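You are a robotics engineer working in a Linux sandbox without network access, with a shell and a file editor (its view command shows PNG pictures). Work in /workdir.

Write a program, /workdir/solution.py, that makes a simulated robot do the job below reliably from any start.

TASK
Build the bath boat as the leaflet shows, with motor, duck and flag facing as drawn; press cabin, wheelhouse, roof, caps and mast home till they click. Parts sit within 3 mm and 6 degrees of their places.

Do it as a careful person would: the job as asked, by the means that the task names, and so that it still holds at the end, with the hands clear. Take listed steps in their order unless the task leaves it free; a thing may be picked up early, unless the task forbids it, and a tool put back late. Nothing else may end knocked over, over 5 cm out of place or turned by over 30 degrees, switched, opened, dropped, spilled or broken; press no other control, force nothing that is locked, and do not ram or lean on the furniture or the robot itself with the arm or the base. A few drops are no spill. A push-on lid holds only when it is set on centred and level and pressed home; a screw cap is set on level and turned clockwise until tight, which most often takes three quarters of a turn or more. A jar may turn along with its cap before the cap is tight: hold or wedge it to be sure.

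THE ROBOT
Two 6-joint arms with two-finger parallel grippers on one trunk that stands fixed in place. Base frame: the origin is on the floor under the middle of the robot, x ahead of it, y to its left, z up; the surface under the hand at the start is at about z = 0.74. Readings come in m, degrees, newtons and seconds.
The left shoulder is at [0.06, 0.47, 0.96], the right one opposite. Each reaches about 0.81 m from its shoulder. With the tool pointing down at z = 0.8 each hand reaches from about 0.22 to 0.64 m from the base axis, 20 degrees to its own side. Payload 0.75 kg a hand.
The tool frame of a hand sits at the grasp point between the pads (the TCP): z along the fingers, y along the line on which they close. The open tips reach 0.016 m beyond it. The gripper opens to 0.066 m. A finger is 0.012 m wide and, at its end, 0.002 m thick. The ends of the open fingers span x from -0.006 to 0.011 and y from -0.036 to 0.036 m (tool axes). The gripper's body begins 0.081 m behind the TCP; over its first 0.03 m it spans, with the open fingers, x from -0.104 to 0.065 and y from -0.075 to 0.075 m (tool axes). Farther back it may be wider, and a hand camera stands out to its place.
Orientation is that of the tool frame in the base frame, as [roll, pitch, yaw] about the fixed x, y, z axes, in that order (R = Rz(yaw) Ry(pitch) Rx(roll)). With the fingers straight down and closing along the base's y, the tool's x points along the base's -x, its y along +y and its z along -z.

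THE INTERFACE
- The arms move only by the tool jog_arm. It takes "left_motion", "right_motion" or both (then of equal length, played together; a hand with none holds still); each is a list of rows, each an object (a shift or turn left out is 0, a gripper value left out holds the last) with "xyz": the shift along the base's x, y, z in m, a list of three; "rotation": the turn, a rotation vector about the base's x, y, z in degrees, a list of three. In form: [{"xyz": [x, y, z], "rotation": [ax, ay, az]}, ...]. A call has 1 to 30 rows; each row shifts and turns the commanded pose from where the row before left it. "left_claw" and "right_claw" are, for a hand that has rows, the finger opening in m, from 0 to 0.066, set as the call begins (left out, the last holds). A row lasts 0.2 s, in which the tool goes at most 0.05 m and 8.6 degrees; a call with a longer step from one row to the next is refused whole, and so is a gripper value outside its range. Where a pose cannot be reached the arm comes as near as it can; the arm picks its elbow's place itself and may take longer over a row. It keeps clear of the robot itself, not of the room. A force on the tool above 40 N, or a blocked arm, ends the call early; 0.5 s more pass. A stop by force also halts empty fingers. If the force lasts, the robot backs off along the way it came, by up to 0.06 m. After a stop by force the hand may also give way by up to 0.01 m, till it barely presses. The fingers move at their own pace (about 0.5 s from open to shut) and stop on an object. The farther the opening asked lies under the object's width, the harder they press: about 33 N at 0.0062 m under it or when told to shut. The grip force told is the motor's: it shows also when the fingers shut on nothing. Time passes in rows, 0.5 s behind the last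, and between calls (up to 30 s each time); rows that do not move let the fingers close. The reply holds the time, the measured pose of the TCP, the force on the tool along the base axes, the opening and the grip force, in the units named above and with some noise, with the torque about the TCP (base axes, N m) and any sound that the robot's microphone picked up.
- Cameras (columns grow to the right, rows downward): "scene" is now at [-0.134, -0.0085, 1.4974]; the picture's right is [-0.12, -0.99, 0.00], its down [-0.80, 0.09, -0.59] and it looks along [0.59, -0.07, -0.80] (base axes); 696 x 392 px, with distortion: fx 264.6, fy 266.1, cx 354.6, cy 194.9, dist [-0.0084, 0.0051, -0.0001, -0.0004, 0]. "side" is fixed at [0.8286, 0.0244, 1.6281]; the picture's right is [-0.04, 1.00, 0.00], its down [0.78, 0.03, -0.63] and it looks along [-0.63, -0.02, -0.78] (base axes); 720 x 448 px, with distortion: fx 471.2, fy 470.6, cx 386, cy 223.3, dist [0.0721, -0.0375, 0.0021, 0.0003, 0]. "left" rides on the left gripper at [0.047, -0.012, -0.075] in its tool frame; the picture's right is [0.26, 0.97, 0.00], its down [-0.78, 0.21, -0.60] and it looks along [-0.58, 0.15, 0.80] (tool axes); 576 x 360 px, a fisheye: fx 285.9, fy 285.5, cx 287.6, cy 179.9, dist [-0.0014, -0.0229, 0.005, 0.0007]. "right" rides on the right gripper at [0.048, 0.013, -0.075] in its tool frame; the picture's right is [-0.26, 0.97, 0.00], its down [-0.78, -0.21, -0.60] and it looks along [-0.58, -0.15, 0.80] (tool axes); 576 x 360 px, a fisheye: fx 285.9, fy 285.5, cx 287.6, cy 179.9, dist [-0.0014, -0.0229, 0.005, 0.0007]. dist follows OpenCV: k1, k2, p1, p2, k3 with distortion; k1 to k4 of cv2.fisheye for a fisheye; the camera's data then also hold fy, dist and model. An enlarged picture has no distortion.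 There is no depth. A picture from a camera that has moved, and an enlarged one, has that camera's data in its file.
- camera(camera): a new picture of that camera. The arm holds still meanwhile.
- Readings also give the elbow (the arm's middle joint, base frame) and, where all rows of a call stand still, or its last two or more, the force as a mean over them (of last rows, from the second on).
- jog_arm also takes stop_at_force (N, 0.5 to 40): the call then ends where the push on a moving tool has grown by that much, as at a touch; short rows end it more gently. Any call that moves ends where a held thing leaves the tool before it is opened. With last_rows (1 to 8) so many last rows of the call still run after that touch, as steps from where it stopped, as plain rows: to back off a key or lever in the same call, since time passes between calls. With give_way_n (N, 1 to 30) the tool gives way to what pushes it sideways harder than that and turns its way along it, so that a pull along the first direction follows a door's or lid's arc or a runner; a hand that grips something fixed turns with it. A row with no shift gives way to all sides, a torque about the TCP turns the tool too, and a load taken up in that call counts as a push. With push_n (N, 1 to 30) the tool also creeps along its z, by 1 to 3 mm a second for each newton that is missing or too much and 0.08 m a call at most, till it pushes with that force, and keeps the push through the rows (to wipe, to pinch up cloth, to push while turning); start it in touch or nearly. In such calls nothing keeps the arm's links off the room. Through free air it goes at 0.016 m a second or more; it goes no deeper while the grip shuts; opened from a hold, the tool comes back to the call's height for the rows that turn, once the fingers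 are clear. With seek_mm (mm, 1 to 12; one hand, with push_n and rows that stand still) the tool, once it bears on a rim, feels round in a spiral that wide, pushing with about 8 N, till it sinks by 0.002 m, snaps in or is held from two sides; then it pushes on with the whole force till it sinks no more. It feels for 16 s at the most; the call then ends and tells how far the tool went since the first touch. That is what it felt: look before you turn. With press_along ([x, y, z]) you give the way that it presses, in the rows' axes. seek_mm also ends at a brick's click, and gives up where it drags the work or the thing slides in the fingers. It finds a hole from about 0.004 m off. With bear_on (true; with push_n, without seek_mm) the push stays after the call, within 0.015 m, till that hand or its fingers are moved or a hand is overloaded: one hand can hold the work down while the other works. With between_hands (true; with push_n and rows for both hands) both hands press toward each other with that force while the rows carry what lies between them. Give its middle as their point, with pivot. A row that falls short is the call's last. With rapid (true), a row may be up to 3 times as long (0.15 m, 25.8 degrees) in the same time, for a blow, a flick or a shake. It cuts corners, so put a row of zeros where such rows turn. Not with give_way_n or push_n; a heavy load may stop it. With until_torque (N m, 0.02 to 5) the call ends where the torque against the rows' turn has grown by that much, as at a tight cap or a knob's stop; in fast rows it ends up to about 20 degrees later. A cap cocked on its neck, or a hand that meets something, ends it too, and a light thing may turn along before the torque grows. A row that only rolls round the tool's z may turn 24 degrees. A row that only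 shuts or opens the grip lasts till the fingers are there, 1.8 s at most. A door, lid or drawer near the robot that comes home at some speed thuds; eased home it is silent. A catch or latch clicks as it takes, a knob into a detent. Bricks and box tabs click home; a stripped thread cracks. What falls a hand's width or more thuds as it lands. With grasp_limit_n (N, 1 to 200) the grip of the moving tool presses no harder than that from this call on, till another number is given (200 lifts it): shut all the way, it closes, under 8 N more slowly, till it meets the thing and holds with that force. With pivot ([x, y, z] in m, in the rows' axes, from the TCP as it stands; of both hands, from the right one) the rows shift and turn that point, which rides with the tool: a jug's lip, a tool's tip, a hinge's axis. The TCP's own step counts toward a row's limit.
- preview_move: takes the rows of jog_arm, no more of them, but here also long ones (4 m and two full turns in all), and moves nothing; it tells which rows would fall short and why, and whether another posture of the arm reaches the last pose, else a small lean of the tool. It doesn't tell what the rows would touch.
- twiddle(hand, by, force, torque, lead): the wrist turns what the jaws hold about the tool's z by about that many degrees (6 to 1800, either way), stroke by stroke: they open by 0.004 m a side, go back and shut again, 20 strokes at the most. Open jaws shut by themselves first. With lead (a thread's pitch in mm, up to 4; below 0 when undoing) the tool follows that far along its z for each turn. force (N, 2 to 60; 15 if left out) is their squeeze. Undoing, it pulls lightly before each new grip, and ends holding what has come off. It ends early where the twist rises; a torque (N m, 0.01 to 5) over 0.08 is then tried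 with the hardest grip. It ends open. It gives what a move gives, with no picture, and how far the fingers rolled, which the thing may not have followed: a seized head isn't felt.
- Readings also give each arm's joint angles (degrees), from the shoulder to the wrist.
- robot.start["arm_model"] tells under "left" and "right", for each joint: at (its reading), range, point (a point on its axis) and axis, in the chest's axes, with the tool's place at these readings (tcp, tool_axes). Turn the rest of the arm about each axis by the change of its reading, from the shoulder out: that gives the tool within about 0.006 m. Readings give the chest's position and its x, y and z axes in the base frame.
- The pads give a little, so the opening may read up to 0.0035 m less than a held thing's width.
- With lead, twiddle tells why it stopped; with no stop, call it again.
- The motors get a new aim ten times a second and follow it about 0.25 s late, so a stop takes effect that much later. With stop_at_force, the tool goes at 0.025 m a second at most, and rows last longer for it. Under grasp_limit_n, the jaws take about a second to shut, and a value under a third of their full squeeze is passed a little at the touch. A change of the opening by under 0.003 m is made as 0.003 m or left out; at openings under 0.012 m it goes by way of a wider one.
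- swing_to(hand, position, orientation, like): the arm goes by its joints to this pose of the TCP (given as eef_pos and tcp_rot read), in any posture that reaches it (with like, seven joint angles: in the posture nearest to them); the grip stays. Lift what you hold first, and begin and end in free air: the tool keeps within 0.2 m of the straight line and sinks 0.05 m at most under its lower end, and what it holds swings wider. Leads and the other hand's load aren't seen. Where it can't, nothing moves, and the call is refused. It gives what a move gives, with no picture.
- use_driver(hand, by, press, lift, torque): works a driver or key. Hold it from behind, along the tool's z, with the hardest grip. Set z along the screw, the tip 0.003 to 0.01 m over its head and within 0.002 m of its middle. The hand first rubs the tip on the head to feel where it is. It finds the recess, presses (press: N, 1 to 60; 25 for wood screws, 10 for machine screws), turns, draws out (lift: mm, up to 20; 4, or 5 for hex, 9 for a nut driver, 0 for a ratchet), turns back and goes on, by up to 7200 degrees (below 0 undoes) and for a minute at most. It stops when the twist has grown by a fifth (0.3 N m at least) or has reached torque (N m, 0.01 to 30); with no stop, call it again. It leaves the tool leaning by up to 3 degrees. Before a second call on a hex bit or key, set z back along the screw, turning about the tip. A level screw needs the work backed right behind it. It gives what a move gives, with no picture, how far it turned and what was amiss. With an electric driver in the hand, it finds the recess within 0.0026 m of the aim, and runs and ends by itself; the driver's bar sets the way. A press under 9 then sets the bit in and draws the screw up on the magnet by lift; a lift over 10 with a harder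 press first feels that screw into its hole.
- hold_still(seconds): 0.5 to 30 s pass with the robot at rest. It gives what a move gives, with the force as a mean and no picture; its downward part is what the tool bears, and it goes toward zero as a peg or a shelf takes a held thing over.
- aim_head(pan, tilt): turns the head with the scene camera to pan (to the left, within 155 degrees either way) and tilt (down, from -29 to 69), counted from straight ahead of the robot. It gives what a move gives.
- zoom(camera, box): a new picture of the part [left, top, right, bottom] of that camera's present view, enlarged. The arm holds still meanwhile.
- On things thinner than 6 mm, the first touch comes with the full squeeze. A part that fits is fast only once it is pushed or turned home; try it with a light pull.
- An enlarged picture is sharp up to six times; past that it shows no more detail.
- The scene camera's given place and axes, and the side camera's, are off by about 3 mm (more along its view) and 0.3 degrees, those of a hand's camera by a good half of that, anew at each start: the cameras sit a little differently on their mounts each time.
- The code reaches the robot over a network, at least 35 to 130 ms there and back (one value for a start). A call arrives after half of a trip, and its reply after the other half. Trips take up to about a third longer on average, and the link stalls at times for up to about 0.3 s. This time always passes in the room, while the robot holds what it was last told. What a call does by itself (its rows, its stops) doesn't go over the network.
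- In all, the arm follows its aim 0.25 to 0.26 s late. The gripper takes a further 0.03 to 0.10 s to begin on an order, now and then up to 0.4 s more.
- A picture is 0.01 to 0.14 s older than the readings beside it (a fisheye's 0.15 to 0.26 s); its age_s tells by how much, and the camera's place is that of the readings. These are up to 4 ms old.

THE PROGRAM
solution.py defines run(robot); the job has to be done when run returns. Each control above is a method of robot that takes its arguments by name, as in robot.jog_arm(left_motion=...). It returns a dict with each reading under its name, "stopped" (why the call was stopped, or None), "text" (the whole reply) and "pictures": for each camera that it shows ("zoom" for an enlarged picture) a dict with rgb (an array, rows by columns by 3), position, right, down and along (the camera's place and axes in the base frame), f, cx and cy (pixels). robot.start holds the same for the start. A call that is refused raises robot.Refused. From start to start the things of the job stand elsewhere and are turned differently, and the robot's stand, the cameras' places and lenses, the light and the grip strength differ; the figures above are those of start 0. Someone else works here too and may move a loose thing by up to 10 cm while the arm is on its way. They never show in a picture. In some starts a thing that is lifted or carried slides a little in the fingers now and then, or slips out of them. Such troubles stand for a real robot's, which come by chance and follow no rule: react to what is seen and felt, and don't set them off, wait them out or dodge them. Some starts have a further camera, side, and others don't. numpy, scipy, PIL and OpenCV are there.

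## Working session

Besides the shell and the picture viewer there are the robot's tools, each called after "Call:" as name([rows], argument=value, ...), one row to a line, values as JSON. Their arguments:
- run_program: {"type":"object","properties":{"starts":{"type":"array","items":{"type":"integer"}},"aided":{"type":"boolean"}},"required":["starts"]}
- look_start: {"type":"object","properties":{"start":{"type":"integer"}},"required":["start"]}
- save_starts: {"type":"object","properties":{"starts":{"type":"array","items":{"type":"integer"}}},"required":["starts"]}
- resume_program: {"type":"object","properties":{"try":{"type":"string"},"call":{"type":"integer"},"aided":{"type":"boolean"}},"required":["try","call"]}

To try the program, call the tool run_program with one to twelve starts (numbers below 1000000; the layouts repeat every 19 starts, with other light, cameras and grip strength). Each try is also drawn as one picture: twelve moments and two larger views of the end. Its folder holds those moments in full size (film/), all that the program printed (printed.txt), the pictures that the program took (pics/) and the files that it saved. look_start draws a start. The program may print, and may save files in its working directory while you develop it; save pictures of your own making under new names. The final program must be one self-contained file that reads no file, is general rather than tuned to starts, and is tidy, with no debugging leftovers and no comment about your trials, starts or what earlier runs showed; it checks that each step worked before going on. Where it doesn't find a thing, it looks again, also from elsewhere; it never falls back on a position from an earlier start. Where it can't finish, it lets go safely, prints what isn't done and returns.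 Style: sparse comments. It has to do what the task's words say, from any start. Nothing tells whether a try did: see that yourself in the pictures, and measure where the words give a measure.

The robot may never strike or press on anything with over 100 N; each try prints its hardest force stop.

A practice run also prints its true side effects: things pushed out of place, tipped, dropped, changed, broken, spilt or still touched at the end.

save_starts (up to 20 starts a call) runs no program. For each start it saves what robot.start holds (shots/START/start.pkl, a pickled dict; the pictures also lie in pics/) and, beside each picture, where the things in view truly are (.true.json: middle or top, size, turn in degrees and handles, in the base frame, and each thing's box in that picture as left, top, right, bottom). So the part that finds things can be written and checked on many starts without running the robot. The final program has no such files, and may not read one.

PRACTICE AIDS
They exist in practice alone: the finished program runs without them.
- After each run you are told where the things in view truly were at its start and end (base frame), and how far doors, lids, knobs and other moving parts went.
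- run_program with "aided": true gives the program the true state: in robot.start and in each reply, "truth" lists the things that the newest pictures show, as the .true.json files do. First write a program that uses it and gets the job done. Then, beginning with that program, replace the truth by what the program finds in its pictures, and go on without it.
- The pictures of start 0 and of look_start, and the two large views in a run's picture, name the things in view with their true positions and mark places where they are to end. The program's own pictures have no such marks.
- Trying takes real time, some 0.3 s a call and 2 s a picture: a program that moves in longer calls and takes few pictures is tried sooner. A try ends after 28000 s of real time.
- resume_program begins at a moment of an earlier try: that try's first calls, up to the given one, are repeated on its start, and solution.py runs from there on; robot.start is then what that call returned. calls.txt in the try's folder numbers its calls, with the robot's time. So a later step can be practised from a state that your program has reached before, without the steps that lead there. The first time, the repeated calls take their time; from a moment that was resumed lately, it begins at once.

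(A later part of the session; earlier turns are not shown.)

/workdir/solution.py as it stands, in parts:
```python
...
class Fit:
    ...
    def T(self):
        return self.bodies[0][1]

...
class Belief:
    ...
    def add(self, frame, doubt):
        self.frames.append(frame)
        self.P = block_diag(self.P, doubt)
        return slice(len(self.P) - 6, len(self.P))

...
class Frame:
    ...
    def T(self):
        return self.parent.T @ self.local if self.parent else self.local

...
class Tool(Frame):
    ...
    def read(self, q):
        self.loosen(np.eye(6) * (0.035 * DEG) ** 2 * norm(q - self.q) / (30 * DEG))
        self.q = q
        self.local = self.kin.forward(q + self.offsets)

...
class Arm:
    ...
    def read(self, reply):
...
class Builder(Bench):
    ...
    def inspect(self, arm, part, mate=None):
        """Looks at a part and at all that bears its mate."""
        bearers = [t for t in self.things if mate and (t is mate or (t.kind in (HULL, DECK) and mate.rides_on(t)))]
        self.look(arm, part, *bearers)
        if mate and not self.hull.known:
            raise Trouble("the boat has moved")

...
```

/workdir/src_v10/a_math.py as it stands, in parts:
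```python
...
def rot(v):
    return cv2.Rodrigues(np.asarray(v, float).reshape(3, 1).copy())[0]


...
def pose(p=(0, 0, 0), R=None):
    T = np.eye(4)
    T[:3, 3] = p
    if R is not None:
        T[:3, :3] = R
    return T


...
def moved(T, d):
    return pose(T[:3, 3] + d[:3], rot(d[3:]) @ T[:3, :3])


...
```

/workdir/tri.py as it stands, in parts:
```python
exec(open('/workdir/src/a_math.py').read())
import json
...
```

```bash
cd /workdir && grep -n "moved" solution.py; cat src/o_eyes.py
```

```text
73:def moved(T, d):
2317:            raise Trouble("the boat has moved")


# ---------------------------------------------------------------- keeping track of the things

SEARCH_ORDER = (HULL, DECK, WHEEL, CABIN, ROOF, MOTOR, CAP, CAP, RING, DUCK, MAST, WHEELHOUSE, FUNNEL, FUNNEL, BALLAST)


def model_doubt(sight, size):
    """How far a fit may be off for the shapes being a little wrong: most along the line of sight."""
    along, shape = np.outer(unit(sight), unit(sight)), 0.12 * MM / size
    shift = (0.1 * MM + 0.001 * norm(sight)) ** 2 * np.eye(3) + (norm(sight) * (0.002 + shape)) ** 2 * along
    return block_diag(shift, (0.1 * DEG + shape) ** 2 * np.eye(3))


def in_line(view, body, others):
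    """Those of the others that may hide part of a body."""
    eye = view.T[:3, 3]
    sight, size = middle(*body) - eye, body[0].radius
    hiding = []
    for shape, T in others:
        other = middle(shape, T) - eye
        cones = sum(math.asin(min(1, r / norm(v))) for r, v in ((size, sight), (shape.radius, other)))
        if shape in FINGERS.values() or (angle(sight, other) < cones and norm(other) - shape.radius < norm(sight) + size):
            hiding.append((shape, T))
    return hiding


def visible_share(view, bodies, hiding):
    uv, z = view.project(apply(bodies[0][1], surface(bodies[0][0], 6)))
    inside = float((view.holds(uv) & (z > 0.02)).mean())
    if inside < 0.03:
        return 0.0
    alone, amid = (len(Drawing(view, bodies + others, len(bodies), 40).inside(9999)[0]) for others in ([], hiding))
    return inside * amid / max(alone, 1)


def support(body, views, standing):
    """How well a body suits all the pictures that would show it; each comes with the fingers that are in it."""
    merits = []
    for view, fingers in views:
        others = in_line(view, body, standing + fingers)
        if (not fingers or norm(middle(*body) - view.T[:3, 3]) < 0.4) and visible_share(view, [body], others) > 0.6:
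            guess = best_shift(view.reduced(1.5), [body], others, 12)[1][0][1]
            fit = Fit(view, [body], doubts(6, 3, 5, 8), others, 6, guess)
            merits.append(fit.edges + PAINT_WEIGHT * min(fit.paint, 0.5) - 0.4)
            view.cache.clear()
    return (sum(merits) - 0.12) / (len(merits) + 1)


def convincing(fit):
    return fit.length >= 30 and fit.edges > 0.3 and (fit.score > 0.36 or fit.edges > 0.35)


def refuted(fit):
    return fit.length >= 30 and fit.edges < (0.24 if fit.paint < -0.8 else 0.15)


class Bench:
    """The two arms and the things on the table, as far as the cameras have shown them."""

    def __init__(self, robot):
        self.robot, self.belief = robot, Belief()
        self.arms = [Arm(robot, self.belief, name) for name in ("left", "right")]
        self.things = [Thing(self.belief, kind) for kind in SEARCH_ORDER]
        self.hull, self.furniture, self.boards = self.things[0], [(STAND, np.eye(4))], []
        self.caution, self.given_up, self.uneasy = 20, [], False

    @property
    def fixtures(self):
        return self.furniture + [board.body for board in self.boards]

    def bodies(self, *without):
        held = [arm.held for arm in self.arms]
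        return self.fixtures + [t.body for t in self.things if t.placed and t not in without and t not in held]

    def relief(self, *without):
        return Relief(self.bodies(*without))

    def group(self, thing):
        """A thing and all that is built firmly onto it; the deck has play on its posts."""
        firm = [t for t in self.things if t.parent is thing and t.built and t.kind is not DECK]
        return [thing] + [member for t in firm for member in self.group(t)]

    def inside(self, P):
        return self.between_boards.find_simplex(P[..., :2]) >= 0

    def park(self, arm):
        if not arm.parked:
            goal = pose([0.25, 0.46 * arm.side, 1.08], DOWN)
            arm.fly(goal, self.relief() if self.boards else Relief([(STAND, np.eye(4)), (UNSEEN, np.eye(4))]), self.caution)
            arm.parked = True

    def fly(self, arm, goal, descent=0.0):
        self.park(self.arms[arm is self.arms[0]])
        arm.fly(goal, self.relief(), self.caution, descent)

    def overview(self, pan=0):
        """A sharp picture of the table from the head, with the arms out of the way."""
        for arm in self.arms:
            self.park(arm)
        self.robot.aim_head(pan=pan, tilt=52)
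        whole = View(self.robot.camera(camera="scene")["pictures"]["scene"])
        uv = whole.project(np.array(list(itertools.product((0.18, 0.72), (-0.62, 0.62), (0.74, 0.8)))))[0]
        tile = whole.size // 6
        low, high = np.maximum(uv.min(0), 0), np.minimum(uv.max(0), whole.size) - tile
        xs, ys = (np.linspace(a, b, math.ceil((b - a) / (n - 3)) + 1).astype(int) for a, b, n in zip(low, high, tile))
        boxes = [[int(v) for v in (x, y, x + tile[0], y + tile[1])] for y in ys for x in xs]
        return View(stitched([self.robot.zoom(camera="scene", box=box)["pictures"]["zoom"] for box in boxes]))

    def survey(self):
        for pan in (0, 12, -12):
            view = self.overview(pan)
            self.search(view, self.hull, region(0.17, 0.56, -0.62, 0.62))
            fits = [find(view, kind, self.bodies(), region(0.17, 0.5, *sorted((0.1 * side, 0.55 * side))), 3)
                    for kind, side in zip(BOARDS, (1, -1))]
            if all(found and found[0].edges > 0.2 for found in fits):
                break
        else:
            raise Trouble("the parts boards are not in sight")
        for kind, (fit, *_) in zip(BOARDS, fits):
            self.boards.append(Thing(self.belief, kind))
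            self.boards[-1].reset(pose([*fit.T[:2, 3], TABLE], rz(heading(fit.T))), doubts(4, 0.1, 0.02, 1))
        self.centre = np.mean([board.T[:3, 3] for board in self.boards], 0)
        self.between_boards = Delaunay(np.vstack([apply(board.T, board.shape.convex)[:, :2] for board in self.boards]))
        for kind, offset in ((LEAFLET, (0.3, 0, 0)), (TRAY, (0.29, 0.4, 0)), (TRAY, (0.29, -0.4, 0))):
            T = fit_near(view, kind, self.centre + offset, self.bodies()).T
            self.furniture.append((kind.shape, pose([*T[:2, 3], TABLE], rz(heading(T)))))
        for thing in self.things:
            if not thing.known:
                self.search(view, thing, self.near_boards(0.0))
        self.tour(view, 0.03)

    def near_boards(self, more):
        x, y, _ = self.centre
        return region(max(0.17, x - 0.14 - more), x + 0.21 + more, y - 0.53 - more, y + 0.53 + more)

    def sought(self, thing):
        """What to look for, which is a thing with all that it carries, and the other things that stand about."""
        kind, load = thing.kind, [t for t in self.things if t.rides_on(thing)]
        if load:
            kind = Kind(kind.name, merged([(t.shape, inv(thing.T) @ t.T) for t in [thing, *load]]), kind.paint, kind.grips)
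        return kind, [t.body for t in self.things if t.known and t is not thing and t not in load]

    def search(self, view, thing, allowed):
        kind, standing = self.sought(thing)
        fingers = [finger.body for arm in self.arms for finger in arm.fingers]
        for fit in find(view, kind, self.fixtures + standing + fingers, allowed, wrong=thing.wrong)[:1]:
            if fit.score > 0.4 and fit.edges > 0.25:
                self.put_at(thing, fit.T)

    def weigh(self, views, thing, allowed):
        """Puts a thing where several pictures agree best that it is."""
        kind, standing = self.sought(thing)
        poses = []
        for view, fingers in views:
            poses += [fit.T for fit in find(view, kind, self.fixtures + standing + fingers, allowed)[:3] if fit.edges > 0.25]
            view.cache.clear()
        if thing.known:
            poses = [thing.T] + [T for T in poses if norm(middle(thing.shape, T) - thing.middle) > 0.015]
        supports = [support((kind.shape, T), views, standing + self.furniture[:1])
                    - 0.08 * mistakes(kind.shape, T, thing.wrong) for T in poses]
        if poses and max(supports) > (max(supports[0] + 0.03, -0.02) if thing.known else -0.08):
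            self.put_at(thing, poses[np.argmax(supports)])

    def put_at(self, thing, T):
        if thing is self.hull:
            thing.reset(pose([*T[:2, 3], TABLE], rz(heading(T))), doubts(5, 3, 0.5, 3))
        else:
            thing.reset(T, doubts(5, 4, 6, 6))
        thing.known = thing.placed = True
        thing.rested = thing.sure = False
        thing.facing = 0.0
        self.rest(thing)

    def lose(self, thing):
        if not thing.sure:
            thing.wrong.append(thing.middle)
        thing.hand_over(None)
        thing.known = False

    def rest(self, thing):
        """Takes in that a loose thing touches the ground and does not sink into it."""
        if thing.parent:
            return
        margin = 0.001
        if self.boards:
            H = min(self.boards, key=lambda board: norm(board.middle - thing.middle)).relative_to(thing)[:2]
            margin += math.sqrt(np.diag(H @ self.belief.P @ H.T).max())
        if not thing.rested:
            self.settle(thing, margin)
        points = apply(thing.T, thing.shape.convex)
        sunk = (ground(points, self.fixtures, -2 * margin) - points[:, 2]).max()
        if sunk > 0.0012:
            thing.loosen(doubts(0.3, 0.5, 1, 0) * (sunk / MM) ** 2)
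            self.belief.observe(thing.relative_to(None)[2:3], np.array([sunk]), [0.3 * MM])

    def settle(self, thing, margin):
        """A thing lies flat where it can; else its lowest point is on the ground. Boards' edges are known within margin."""
        T, H, P = thing.T, thing.relative_to(None), self.belief.P
        points = apply(T, thing.shape.convex)
        heights = np.array([ground(points, self.fixtures, grown) for grown in (-margin, margin)])
        flat = levelled(thing.kind, -T[2, :3])
        upright = abs(flat[2]) > 0.5
        axes = np.array([unit(np.cross(T[:3, 2], EZ))] if thing.kind.rolls and not upright else [EX, EY])
        turn = axes @ rotvec(align(T[:3, :3] @ flat, -EZ))
        wobble = math.sqrt(np.diag(axes @ H[3:] @ P @ H[3:].T @ axes.T).max())
        even = np.ptp(heights) == 0 or thing is self.hull
        lies_flat = norm(turn) < 15 * DEG if even else norm(turn) < 2.5 * DEG and wobble < 1.2 * DEG
        if lies_flat and (upright or thing.kind not in (DUCK, MAST)):
            height = TABLE if thing is self.hull else heights.max()
            rise = height + ((thing.shape.convex - thing.shape.middle) @ flat).max() - thing.middle[2]
            rows, residual = np.vstack([H[2], axes @ H[3:]]), np.r_[rise, turn]
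            spread = np.array([0.25 * MM] + [0.1 * DEG + 0.1 * MM / thing.shape.radius] * len(axes))
        elif even or (wobble < 2 * DEG and norm(turn) > 4 * DEG):
            k = points[:, 2].argmin()
            if np.ptp(heights[:, k]) > 0 and points[k, 2] > TABLE + 0.004:
                return
            rows = (lever(points[k] - thing.middle) @ H)[2:3]
            residual, spread = heights[:1, k] - points[k, 2], np.array([0.5 * MM + wobble * thing.shape.radius / 2])
        else:
            return
        if np.all(residual ** 2 < 12 * (np.diag(rows @ P @ rows.T) + 4 * spread ** 2)):
            self.belief.observe(rows, residual, spread)
            thing.rested = len(rows) > 1 or wobble < DEG

    def track(self, view, camera, group, hiding, beat=0.0):
        """Fits a rigid group to a hand's picture and, if that convinces, takes it into the belief."""
        rough = None
        while True:
            view.T, bodies = camera.T, [t.body for t in group]
            others = in_line(view, bodies[0], [t.body for t in hiding])
            centre = middle(*bodies[0])
            H = lever(centre) @ (group[0].jacobian() - camera.jacobian())
            doubt = H @ self.belief.P @ H.T + model_doubt(centre - view.T[:3, 3], bodies[0][0].radius)
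            outline = Drawing(view, bodies + others, len(bodies), 60).outline(60)
            if len(outline.P) < 12:
                return rough
            J = sensitivity(view, *outline.locate(view), centre)
            reach, guess = 6 if rough else 2.5 * math.sqrt(np.percentile(((J @ doubt) * J).sum(1), 80)), None
            if reach > 16:
                small = view.reduced(min(reach / 16, 8))
                guess = best_shift(small, bodies, others, 18)[1][0][1]
                reach = min(reach, 4 * view.f / small.f + 6)
            fit = Fit(view, bodies, doubt, others, max(reach, 6), guess)
            fit.taken = convincing(fit) and fit.edges > beat and fit.change @ fit.prior @ fit.change < 60
            if not fit.taken:
                return rough or fit
            final = rough or (guess is None and norm(fit.change[:3]) < 2 * MM and norm(fit.change[3:]) < 2 * DEG)
            self.belief.absorb(H, doubt, fit, final)
            if final:
                return fit
            rough = fit

    def hiding(self, arm, group):
        elsewhere = [other.held for other in self.arms if other is not arm]
        return arm.fingers + [t for t in self.things if t.known and t not in group + elsewhere]

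    def look(self, arm, *focus):
        """Takes a picture with a hand's camera and follows up the things in it. Returns those that were recognised."""
        self.view = view = arm.photo()
        eye, seen = view.T[:3, 3], []
        if not arm.held and arm.width > 0.06 and self.caution:
            self.track(view, arm.camera, arm.fingers, [])
        near = [t for t in self.things if t.known and norm(t.middle - eye) < 0.3 + t.shape.radius
                and (t in focus or not t.parent or (t.kind is DECK and t.built))]
        for thing in sorted(near, key=lambda t: (t.parent is not None, t in focus and t is not self.hull,
                                                 -t.shape.radius / norm(t.middle - eye))):
            if thing.known and self.follow_up(view, arm, thing, thing in focus):
                seen.append(thing)
                self.rest(thing)
        for board in self.boards if seen and self.caution else ():
            if norm(board.middle - eye) < 0.35:
                self.track(view, arm.camera, [board], self.hiding(arm, []))
        for thing in seen:
            self.rest(thing)
        return seen

    def follow_up(self, view, arm, thing, wanted):
        """Brings a thing's pose up to date; one that is plainly not there counts as lost."""
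        view.T, group = arm.camera.T, self.group(thing)
        hiding = self.hiding(arm, group)
        share = visible_share(view, [t.body for t in group], in_line(view, thing.body, [t.body for t in hiding]))
        fit = share > (0.04 if wanted or thing is self.hull else 0.5) and self.track(view, arm.camera, group, hiding)
        if not fit:
            return False
        plain = share > (0.25 if wanted or thing is self.hull else 0.75)
        if not fit.taken and (wanted or (plain and (refuted(fit) or convincing(fit)))):
            fit = self.find_again(view, arm, thing, fit) or fit
        thing.doubted = plain and not fit.taken and refuted(fit)
        if thing.doubted and not thing.built and thing is not arm.held:
            self.lose(thing)
        if fit.taken and share > 0.7 and not thing.built:
            if not thing.sure or (wanted and not (thing is arm.held and thing.kind is MAST)):
                self.check_twins(view, arm, thing, fit.others)
            if thing.kind is DUCK:
                self.check_facing(view, arm, thing, fit.others)
        return fit.taken

    def find_again(self, view, arm, thing, first):
        """Looks more widely round the place where a thing was expected."""
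        group, held = self.group(thing), thing is arm.held
        hiding, beat = self.hiding(arm, group), 0.0 if convincing(first) else first.edges + 0.08
        if thing is self.hull:
            strays = [] if held else [doubts(6, 0.3, 0.3, 3), doubts(20, 0.3, 0.3, 10)]
        elif held:
            strays = [np.diag(np.square([4 * MM, MM, 4 * MM, 4 * DEG, 14 * DEG, 4 * DEG]))]
        else:
            strays = [doubts(1.5, 0.5, 0.5, 3) if thing.built else doubts(4, 3, 5, 8)]
        for doubt in strays:
            before = self.belief.P.copy()
            thing.loosen(doubt)
            fit = self.track(view, arm.camera, group, hiding, beat)
            if fit and fit.taken:
                thing.rested = False
                return fit
            self.belief.P = before
        if thing is self.hull or thing.built:
            return None
        view.T, others = arm.camera.T, [t.body for t in hiding]
        if held:
            fit = fit_in_hand(view, thing.body, arm.tool.T, first.others)
            if convincing(fit) and fit.edges > first.edges + 0.12:
                return self.turn_to(view, arm, thing, fit.T)
        else:
            fit = fit_near(view, thing.kind, thing.middle, self.fixtures + others)
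            if fit.edges > max(0.4, beat) and fit.score > 0.5 and apart(thing.shape, fit.T, others):
                self.put_at(thing, fit.T)
                return self.track(view, arm.camera, group, hiding)
        return None

    def turn_to(self, view, arm, thing, T):
        thing.local, thing.rested = thing.local @ inv(thing.T) @ T, False
        thing.loosen(doubts(1.5, 1.5, 4, 8))
        return self.track(view, arm.camera, [thing], self.hiding(arm, [thing]))

    def check_twins(self, view, arm, thing, others):
        """Tries the poses that look nearly the same, lying flat where a thing seems to lean, and all after a missed grasp."""
        view.T, doubt, kind = arm.camera.T, doubts(1.5, 1.5, 4, 12), thing.kind
        fit = Fit(view, [thing.body], doubt, others, 6)
        rivals, down = [fit.T @ turn for turn in kind.twins], -thing.T[2, :3]
        if not thing.parent and angle(levelled(kind, down), down) > 3 * DEG:
            flat = thing.T @ about(thing.shape.middle / MM, align(levelled(kind, down), down))
            rivals.append(grounded(view, thing.shape, flat, self.fixtures))
        if thing.missed and not thing.parent:
            rivals.append(fit_near(view, kind, thing.middle, self.fixtures + others).T)
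        best = best_of(view, fit, rivals, doubt, 0.06 if thing.sure else 0.02)
        if best is not fit:
            self.turn_to(view, arm, thing, best.T)
        thing.sure = thing.sure or norm(thing.middle - view.T[:3, 3]) < 0.2

    def check_facing(self, view, arm, duck, others):
        """The beak is small and often hidden, so what the pictures say of it is added up."""
        view.T = arm.camera.T
        duck.facing = 0.9 * duck.facing + beak_evidence(view, duck.T, others)
        best = duck.facing.argmax()
        if duck.facing[best] > duck.facing[[-1, 0, 1]].max() + 0.02:
            duck.facing = np.roll(duck.facing, -best)
            self.turn_to(view, arm, duck, duck.T @ DUCK_TURNS[best])

    def vantage(self, arm, target, away, turn=None):
        """A pose from which a hand's camera sees a spot from so far away, and what it costs."""
        yaws = np.arange(0, 360, 15) * DEG
        sight = apply(arm.mount, away * unit([0, -0.12, 1]))
        T = np.array([pose(target - rz(yaw) @ DOWN @ sight, rz(yaw) @ DOWN) for yaw in yaws])
        cost = posture_cost(arm.tool, T) + (0 if turn is None else 1 - np.cos(yaws - turn))
        cost[self.relief().clearance(placed(T, arm.points(WIDE)), 15 + self.caution)[0] < (15 + self.caution) * MM] = np.inf
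        return T[cost.argmin()], cost.min()

    def tour(self, overview, more):
        """Each hand looks over its side of the table, which tells how it truly sits and settles doubtful things."""
        spots = ((0.0, 0.0, 1.0), (0.1, 0.2, 2.6), (0.1, 0.42, 0.8), (-0.04, 0.4, -1.2), (-0.04, 0.2, 0.0))
        views, seen = [(overview, [])], []
        overview.cache.clear()
        for arm, (x, y, turn) in itertools.product(self.arms, spots):
            target = self.centre + [x, y * arm.side, 0] if y or not self.hull.known else self.hull.middle
            T, cost = self.vantage(arm, target, 0.27, -turn * arm.side)
            if np.isfinite(cost) and not arm.held:
                self.fly(arm, T)
                arm.grip(WIDE)
                seen += self.look(arm)
                self.view.T, self.view.cache = arm.camera.T, {}
                views.append((self.view, [finger.body for finger in arm.fingers]))
        for thing in self.things:
            if not (thing.known and (thing.parent or thing.sure or (seen.count(thing) > 1 and not thing.wrong))):
                self.weigh(views, thing, self.near_boards(more))

    def review(self, view):
        """Loose parts that the head's picture does not show at their places count as lost."""
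        standing = [t for t in self.things if t.known and not any(t is arm.held for arm in self.arms)]
        for thing in standing:
            if not thing.parent and thing is not self.hull:
                others = in_line(view, thing.body, [t.body for t in standing if t is not thing]) + self.furniture[:1]
                guess = best_shift(view.reduced(1.5), [thing.body], others, 12)[1][0][1]
                fit = Fit(view, [thing.body], doubts(8, 2, 3, 4), others, 6, guess)
                if fit.score < 0.36 and visible_share(view, [thing.body], others) > 0.6:
                    self.lose(thing)

    def locate(self, *wanted):
        """Looks for lost things from the head and, where one of the wanted stays in doubt, with the hands."""
        if self.uneasy or any(not t.known and (t in wanted or t not in self.given_up) for t in self.things):
            view, self.uneasy = self.overview(), False
            self.review(view)
            lost = [t for t in self.things if not t.known]
            for thing in lost:
                self.search(view, thing, self.near_boards(0.1))
            if any(t in lost and (t.wrong or not t.known) for t in wanted):
                self.tour(view, 0.1)
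        self.given_up = [t for t in self.things if not t.known]
        for thing in wanted:
            if not thing.known:
                thing.wrong = []
                raise Trouble(f"the {thing.name} is not in sight")
```

```bash
cd /workdir && sed -n 60,90p solution.py; grep -n "moved(" hooks.py exp/*.py | head
```

```text
def apply(T, P):
    return P @ T[:3, :3].T + T[:3, 3]


def shifted(T, d):
    return pose(T[:3, 3] + d, T[:3, :3])


def gap(A, B):
    """Shift and turn that take pose A to pose B."""
    return np.r_[B[:3, 3] - A[:3, 3], rotvec(B[:3, :3] @ A[:3, :3].T)]


def moved(T, d):
    return pose(T[:3, 3] + d[:3], rot(d[3:]) @ T[:3, :3])


def norm(v):
    return float(np.linalg.norm(v))


def angle(a, b):
    return math.acos(float(np.clip(unit(a) @ unit(b), -1, 1)))


def wrap(a):
    return (a + math.pi) % (2 * math.pi) - math.pi


def heading(T):
    return math.atan2(T[1, 0], T[0, 0])
exp/ctl.py:66:                T=moved(T,np.r_[rng.normal(0,.001,3),rng.normal(0,.5*DEG,3)])
exp/ik.py:10:            a.command = moved(a.command, d)
exp/rig.py:26:        return s.play(h,[moved(A,d*(i+1)/n) for i in range(n)],**k)
exp/tiny.py:17:        if pre: g.play(h,[moved(g.cmd[h],d*pre*(i+1)/4) for i in range(4)])
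exp/tiny.py:19:        for i in range(n): g.play(h,[moved(g.cmd[h],d)]*(1+still))
```

```bash
cd /workdir && python3 - <<'E'
from ed import *
import inspect, ed
print(inspect.getsource(ed))
E
python3 - <<'E'
p='/workdir/src/a_math.py'
s=open(p).read()
a='''def moved(T, d):
    return pose(T[:3, 3] + d[:3], rot(d[3:]) @ T[:3, :3])


'''
assert s.count(a)==1
open(p,'w').write(s.replace(a,''))
E
rm -rf src_v10; cp -r src src_v10; cat src/*.py > solution.py; cp solution.py sol_039.py; python3 - <<'E'
import ast,builtins
s=open('/workdir/solution.py').read()
t=ast.parse(s)
G={}
exec(compile(s,'s','exec'),G)
stores=set(G)|set(dir(builtins))
for n in ast.walk(t):
    if isinstance(n,(ast.FunctionDef,ast.ClassDef)): stores.add(n.name)
    elif isinstance(n,ast.Name) and isinstance(n.ctx,ast.Store): stores.add(n.id)
    elif isinstance(n,ast.arg): stores.add(n.arg)
    elif isinstance(n,ast.ExceptHandler) and n.name: stores.add(n.name)
print('undefined',{n.id for n in ast.walk(t) if isinstance(n,ast.Name) and n.id not in stores})
E
diff sol_036.py solution.py
```

```text
def sub(f,a,b):
    s=open(f).read();assert s.count(a)==1,(f,a,s.count(a));open(f,'w').write(s.replace(a,b))
def between(f,a,b,new):
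    s=open(f).read();i=s.index(a);j=s.index(b,i+1) if b else len(s);open(f,'w').write(s[:i]+new+s[j:])

undefined set()
73,76d72
< def moved(T, d):
<     return pose(T[:3, 3] + d[:3], rot(d[3:]) @ T[:3, :3])
< 
< 
531c527,528
<     Heights above that: entry, where it first touches; caught, where it is surely in; clear, where it has room."""
---
>     Heights above that: entry, where it first touches; caught, where it is surely in; clear, where it has room.
>     play: how far it can slide there across the boat."""
533c530
<     def __init__(self, kind, mate, place, entry, clicks=False, R=None, clear=0, bite=2.8):
---
>     def __init__(self, kind, mate, place, entry, clicks=False, R=None, clear=0, bite=2.8, play=0):
535c532
<         self.entry, self.caught, self.clear = entry * MM, (entry - bite) * MM, max(entry, clear) * MM
---
>         self.entry, self.caught, self.clear, self.play = np.multiply([entry, entry - bite, max(entry, clear), play], MM)
537a535
> WHEEL_SEAT = Seat(WHEEL, HULL, (-112.5, 0, 34.1), 14, R=rx(90 * DEG), clear=38, play=4.2)
539,540c537
< STEPS = [Seat(MOTOR, HULL, (-30.1, 0, 14), 16), Seat(BALLAST, HULL, (18.2, 0, 14), 16),
<          Seat(WHEEL, HULL, (-112.5, 0, 34.1), 14, R=rx(90 * DEG), clear=38),
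---
> STEPS = [Seat(MOTOR, HULL, (-30.1, 0, 14), 16), Seat(BALLAST, HULL, (18.2, 0, 14), 16), WHEEL_SEAT,
2159a2157,2162
>     def places(self, seat):
>         return [self.the(seat.mate).T @ seat.local @ fit for fit in seat.kind.fits]
> 
>     def nearest_place(self, part, seat):
>         return min(self.places(seat), key=lambda T: norm(gap(T, part.T)[3:]))
> 
2162,2163c2165
<         here = inv(self.the(seat.mate).T) @ part.T
<         goal = min((seat.local @ fit for fit in part.kind.fits), key=lambda T: norm(gap(T, here)[3:]))
---
>         here, goal = (inv(self.the(seat.mate).T) @ T for T in (part.T, self.nearest_place(part, seat)))
2183,2186c2185,2187
<         relief = self.relief(part)
<         goals = [self.the(seat.mate).T @ seat.local @ fit for fit in part.kind.fits]
<         best = None
<         for effort in range(1 if self.sits(part, seat) else 3 if self.hold else 4):
---
>         relief, stays, best = self.relief(part), self.sits(part, seat, seat.play), None
>         goals = [self.nearest_place(part, seat)] if stays and seat.play else self.places(seat)
>         for effort in range(1 if stays else 3 if self.hold else 4):
2357c2358
<             if norm(placing.offset[:2]) < 0.0025 and placing.tilt < 4 * DEG:
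---
>             if norm(placing.offset[:2]) < 0.0025 and placing.tilt < 7 * DEG:
2375a2377,2382
>     def slide(self, placing):
>         """Moves a part across to the middle of its seat."""
>         arm, across = placing.arm, placing.mate.T[:3, 1]
>         arm.reach(shifted(arm.tool.T, -across * (across @ placing.offset)), placing.move.pinch, (0.35, 0.7, 0.7), 3)
>         self.release(placing)
> 
2565,2567c2572,2575
<     def sits(self, part, seat):
<         off = self.misfit(part, seat)
<         return part.parent is self.the(seat.mate) and norm(off[:2]) < 0.0018 and abs(off[2]) < 0.003 and norm(off[3:]) < 4.5 * DEG
---
>     def sits(self, part, seat, play=0.0):
>         off, askew = self.misfit(part, seat), 3.3 if part.kind is DUCK else 4.5
>         near = norm(off[:2]) < 0.0018 + play and abs(off[2]) < 0.003 and norm(off[3:]) < askew * DEG
>         return near and part.parent is self.the(seat.mate)
2583c2591
<             seated, only_press = part.parent is not None, move.final and self.sits(part, seat)
---
>             seated, stays = part.parent is not None, move.final and self.sits(part, seat, seat.play)
2586c2594,2597
<             if not only_press:
---
>             if stays and seat.play:
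>                 self.slide(Placing(part, move, seat, self.the(seat.mate)))
>                 return True
>             if not stays:
2614a2626,2639
>     def mind_wheel(self):
>         """The paddle wheel can creep along its axle while the boat is worked on."""
>         wheel = self.the(WHEEL)
>         wheel.built = wheel.sure = False
>         for _ in range(3):
>             try:
>                 if wheel.known and not wheel.sure:
>                     self.revisit(wheel)
>             except Trouble:
>                 self.recover()
>         wheel.built = wheel.known and abs(self.misfit(wheel, WHEEL_SEAT)[1]) < 0.0018
>         if not wheel.built:
>             self.install(WHEEL_SEAT)
> 
2620a2646
>         self.mind_wheel()
```

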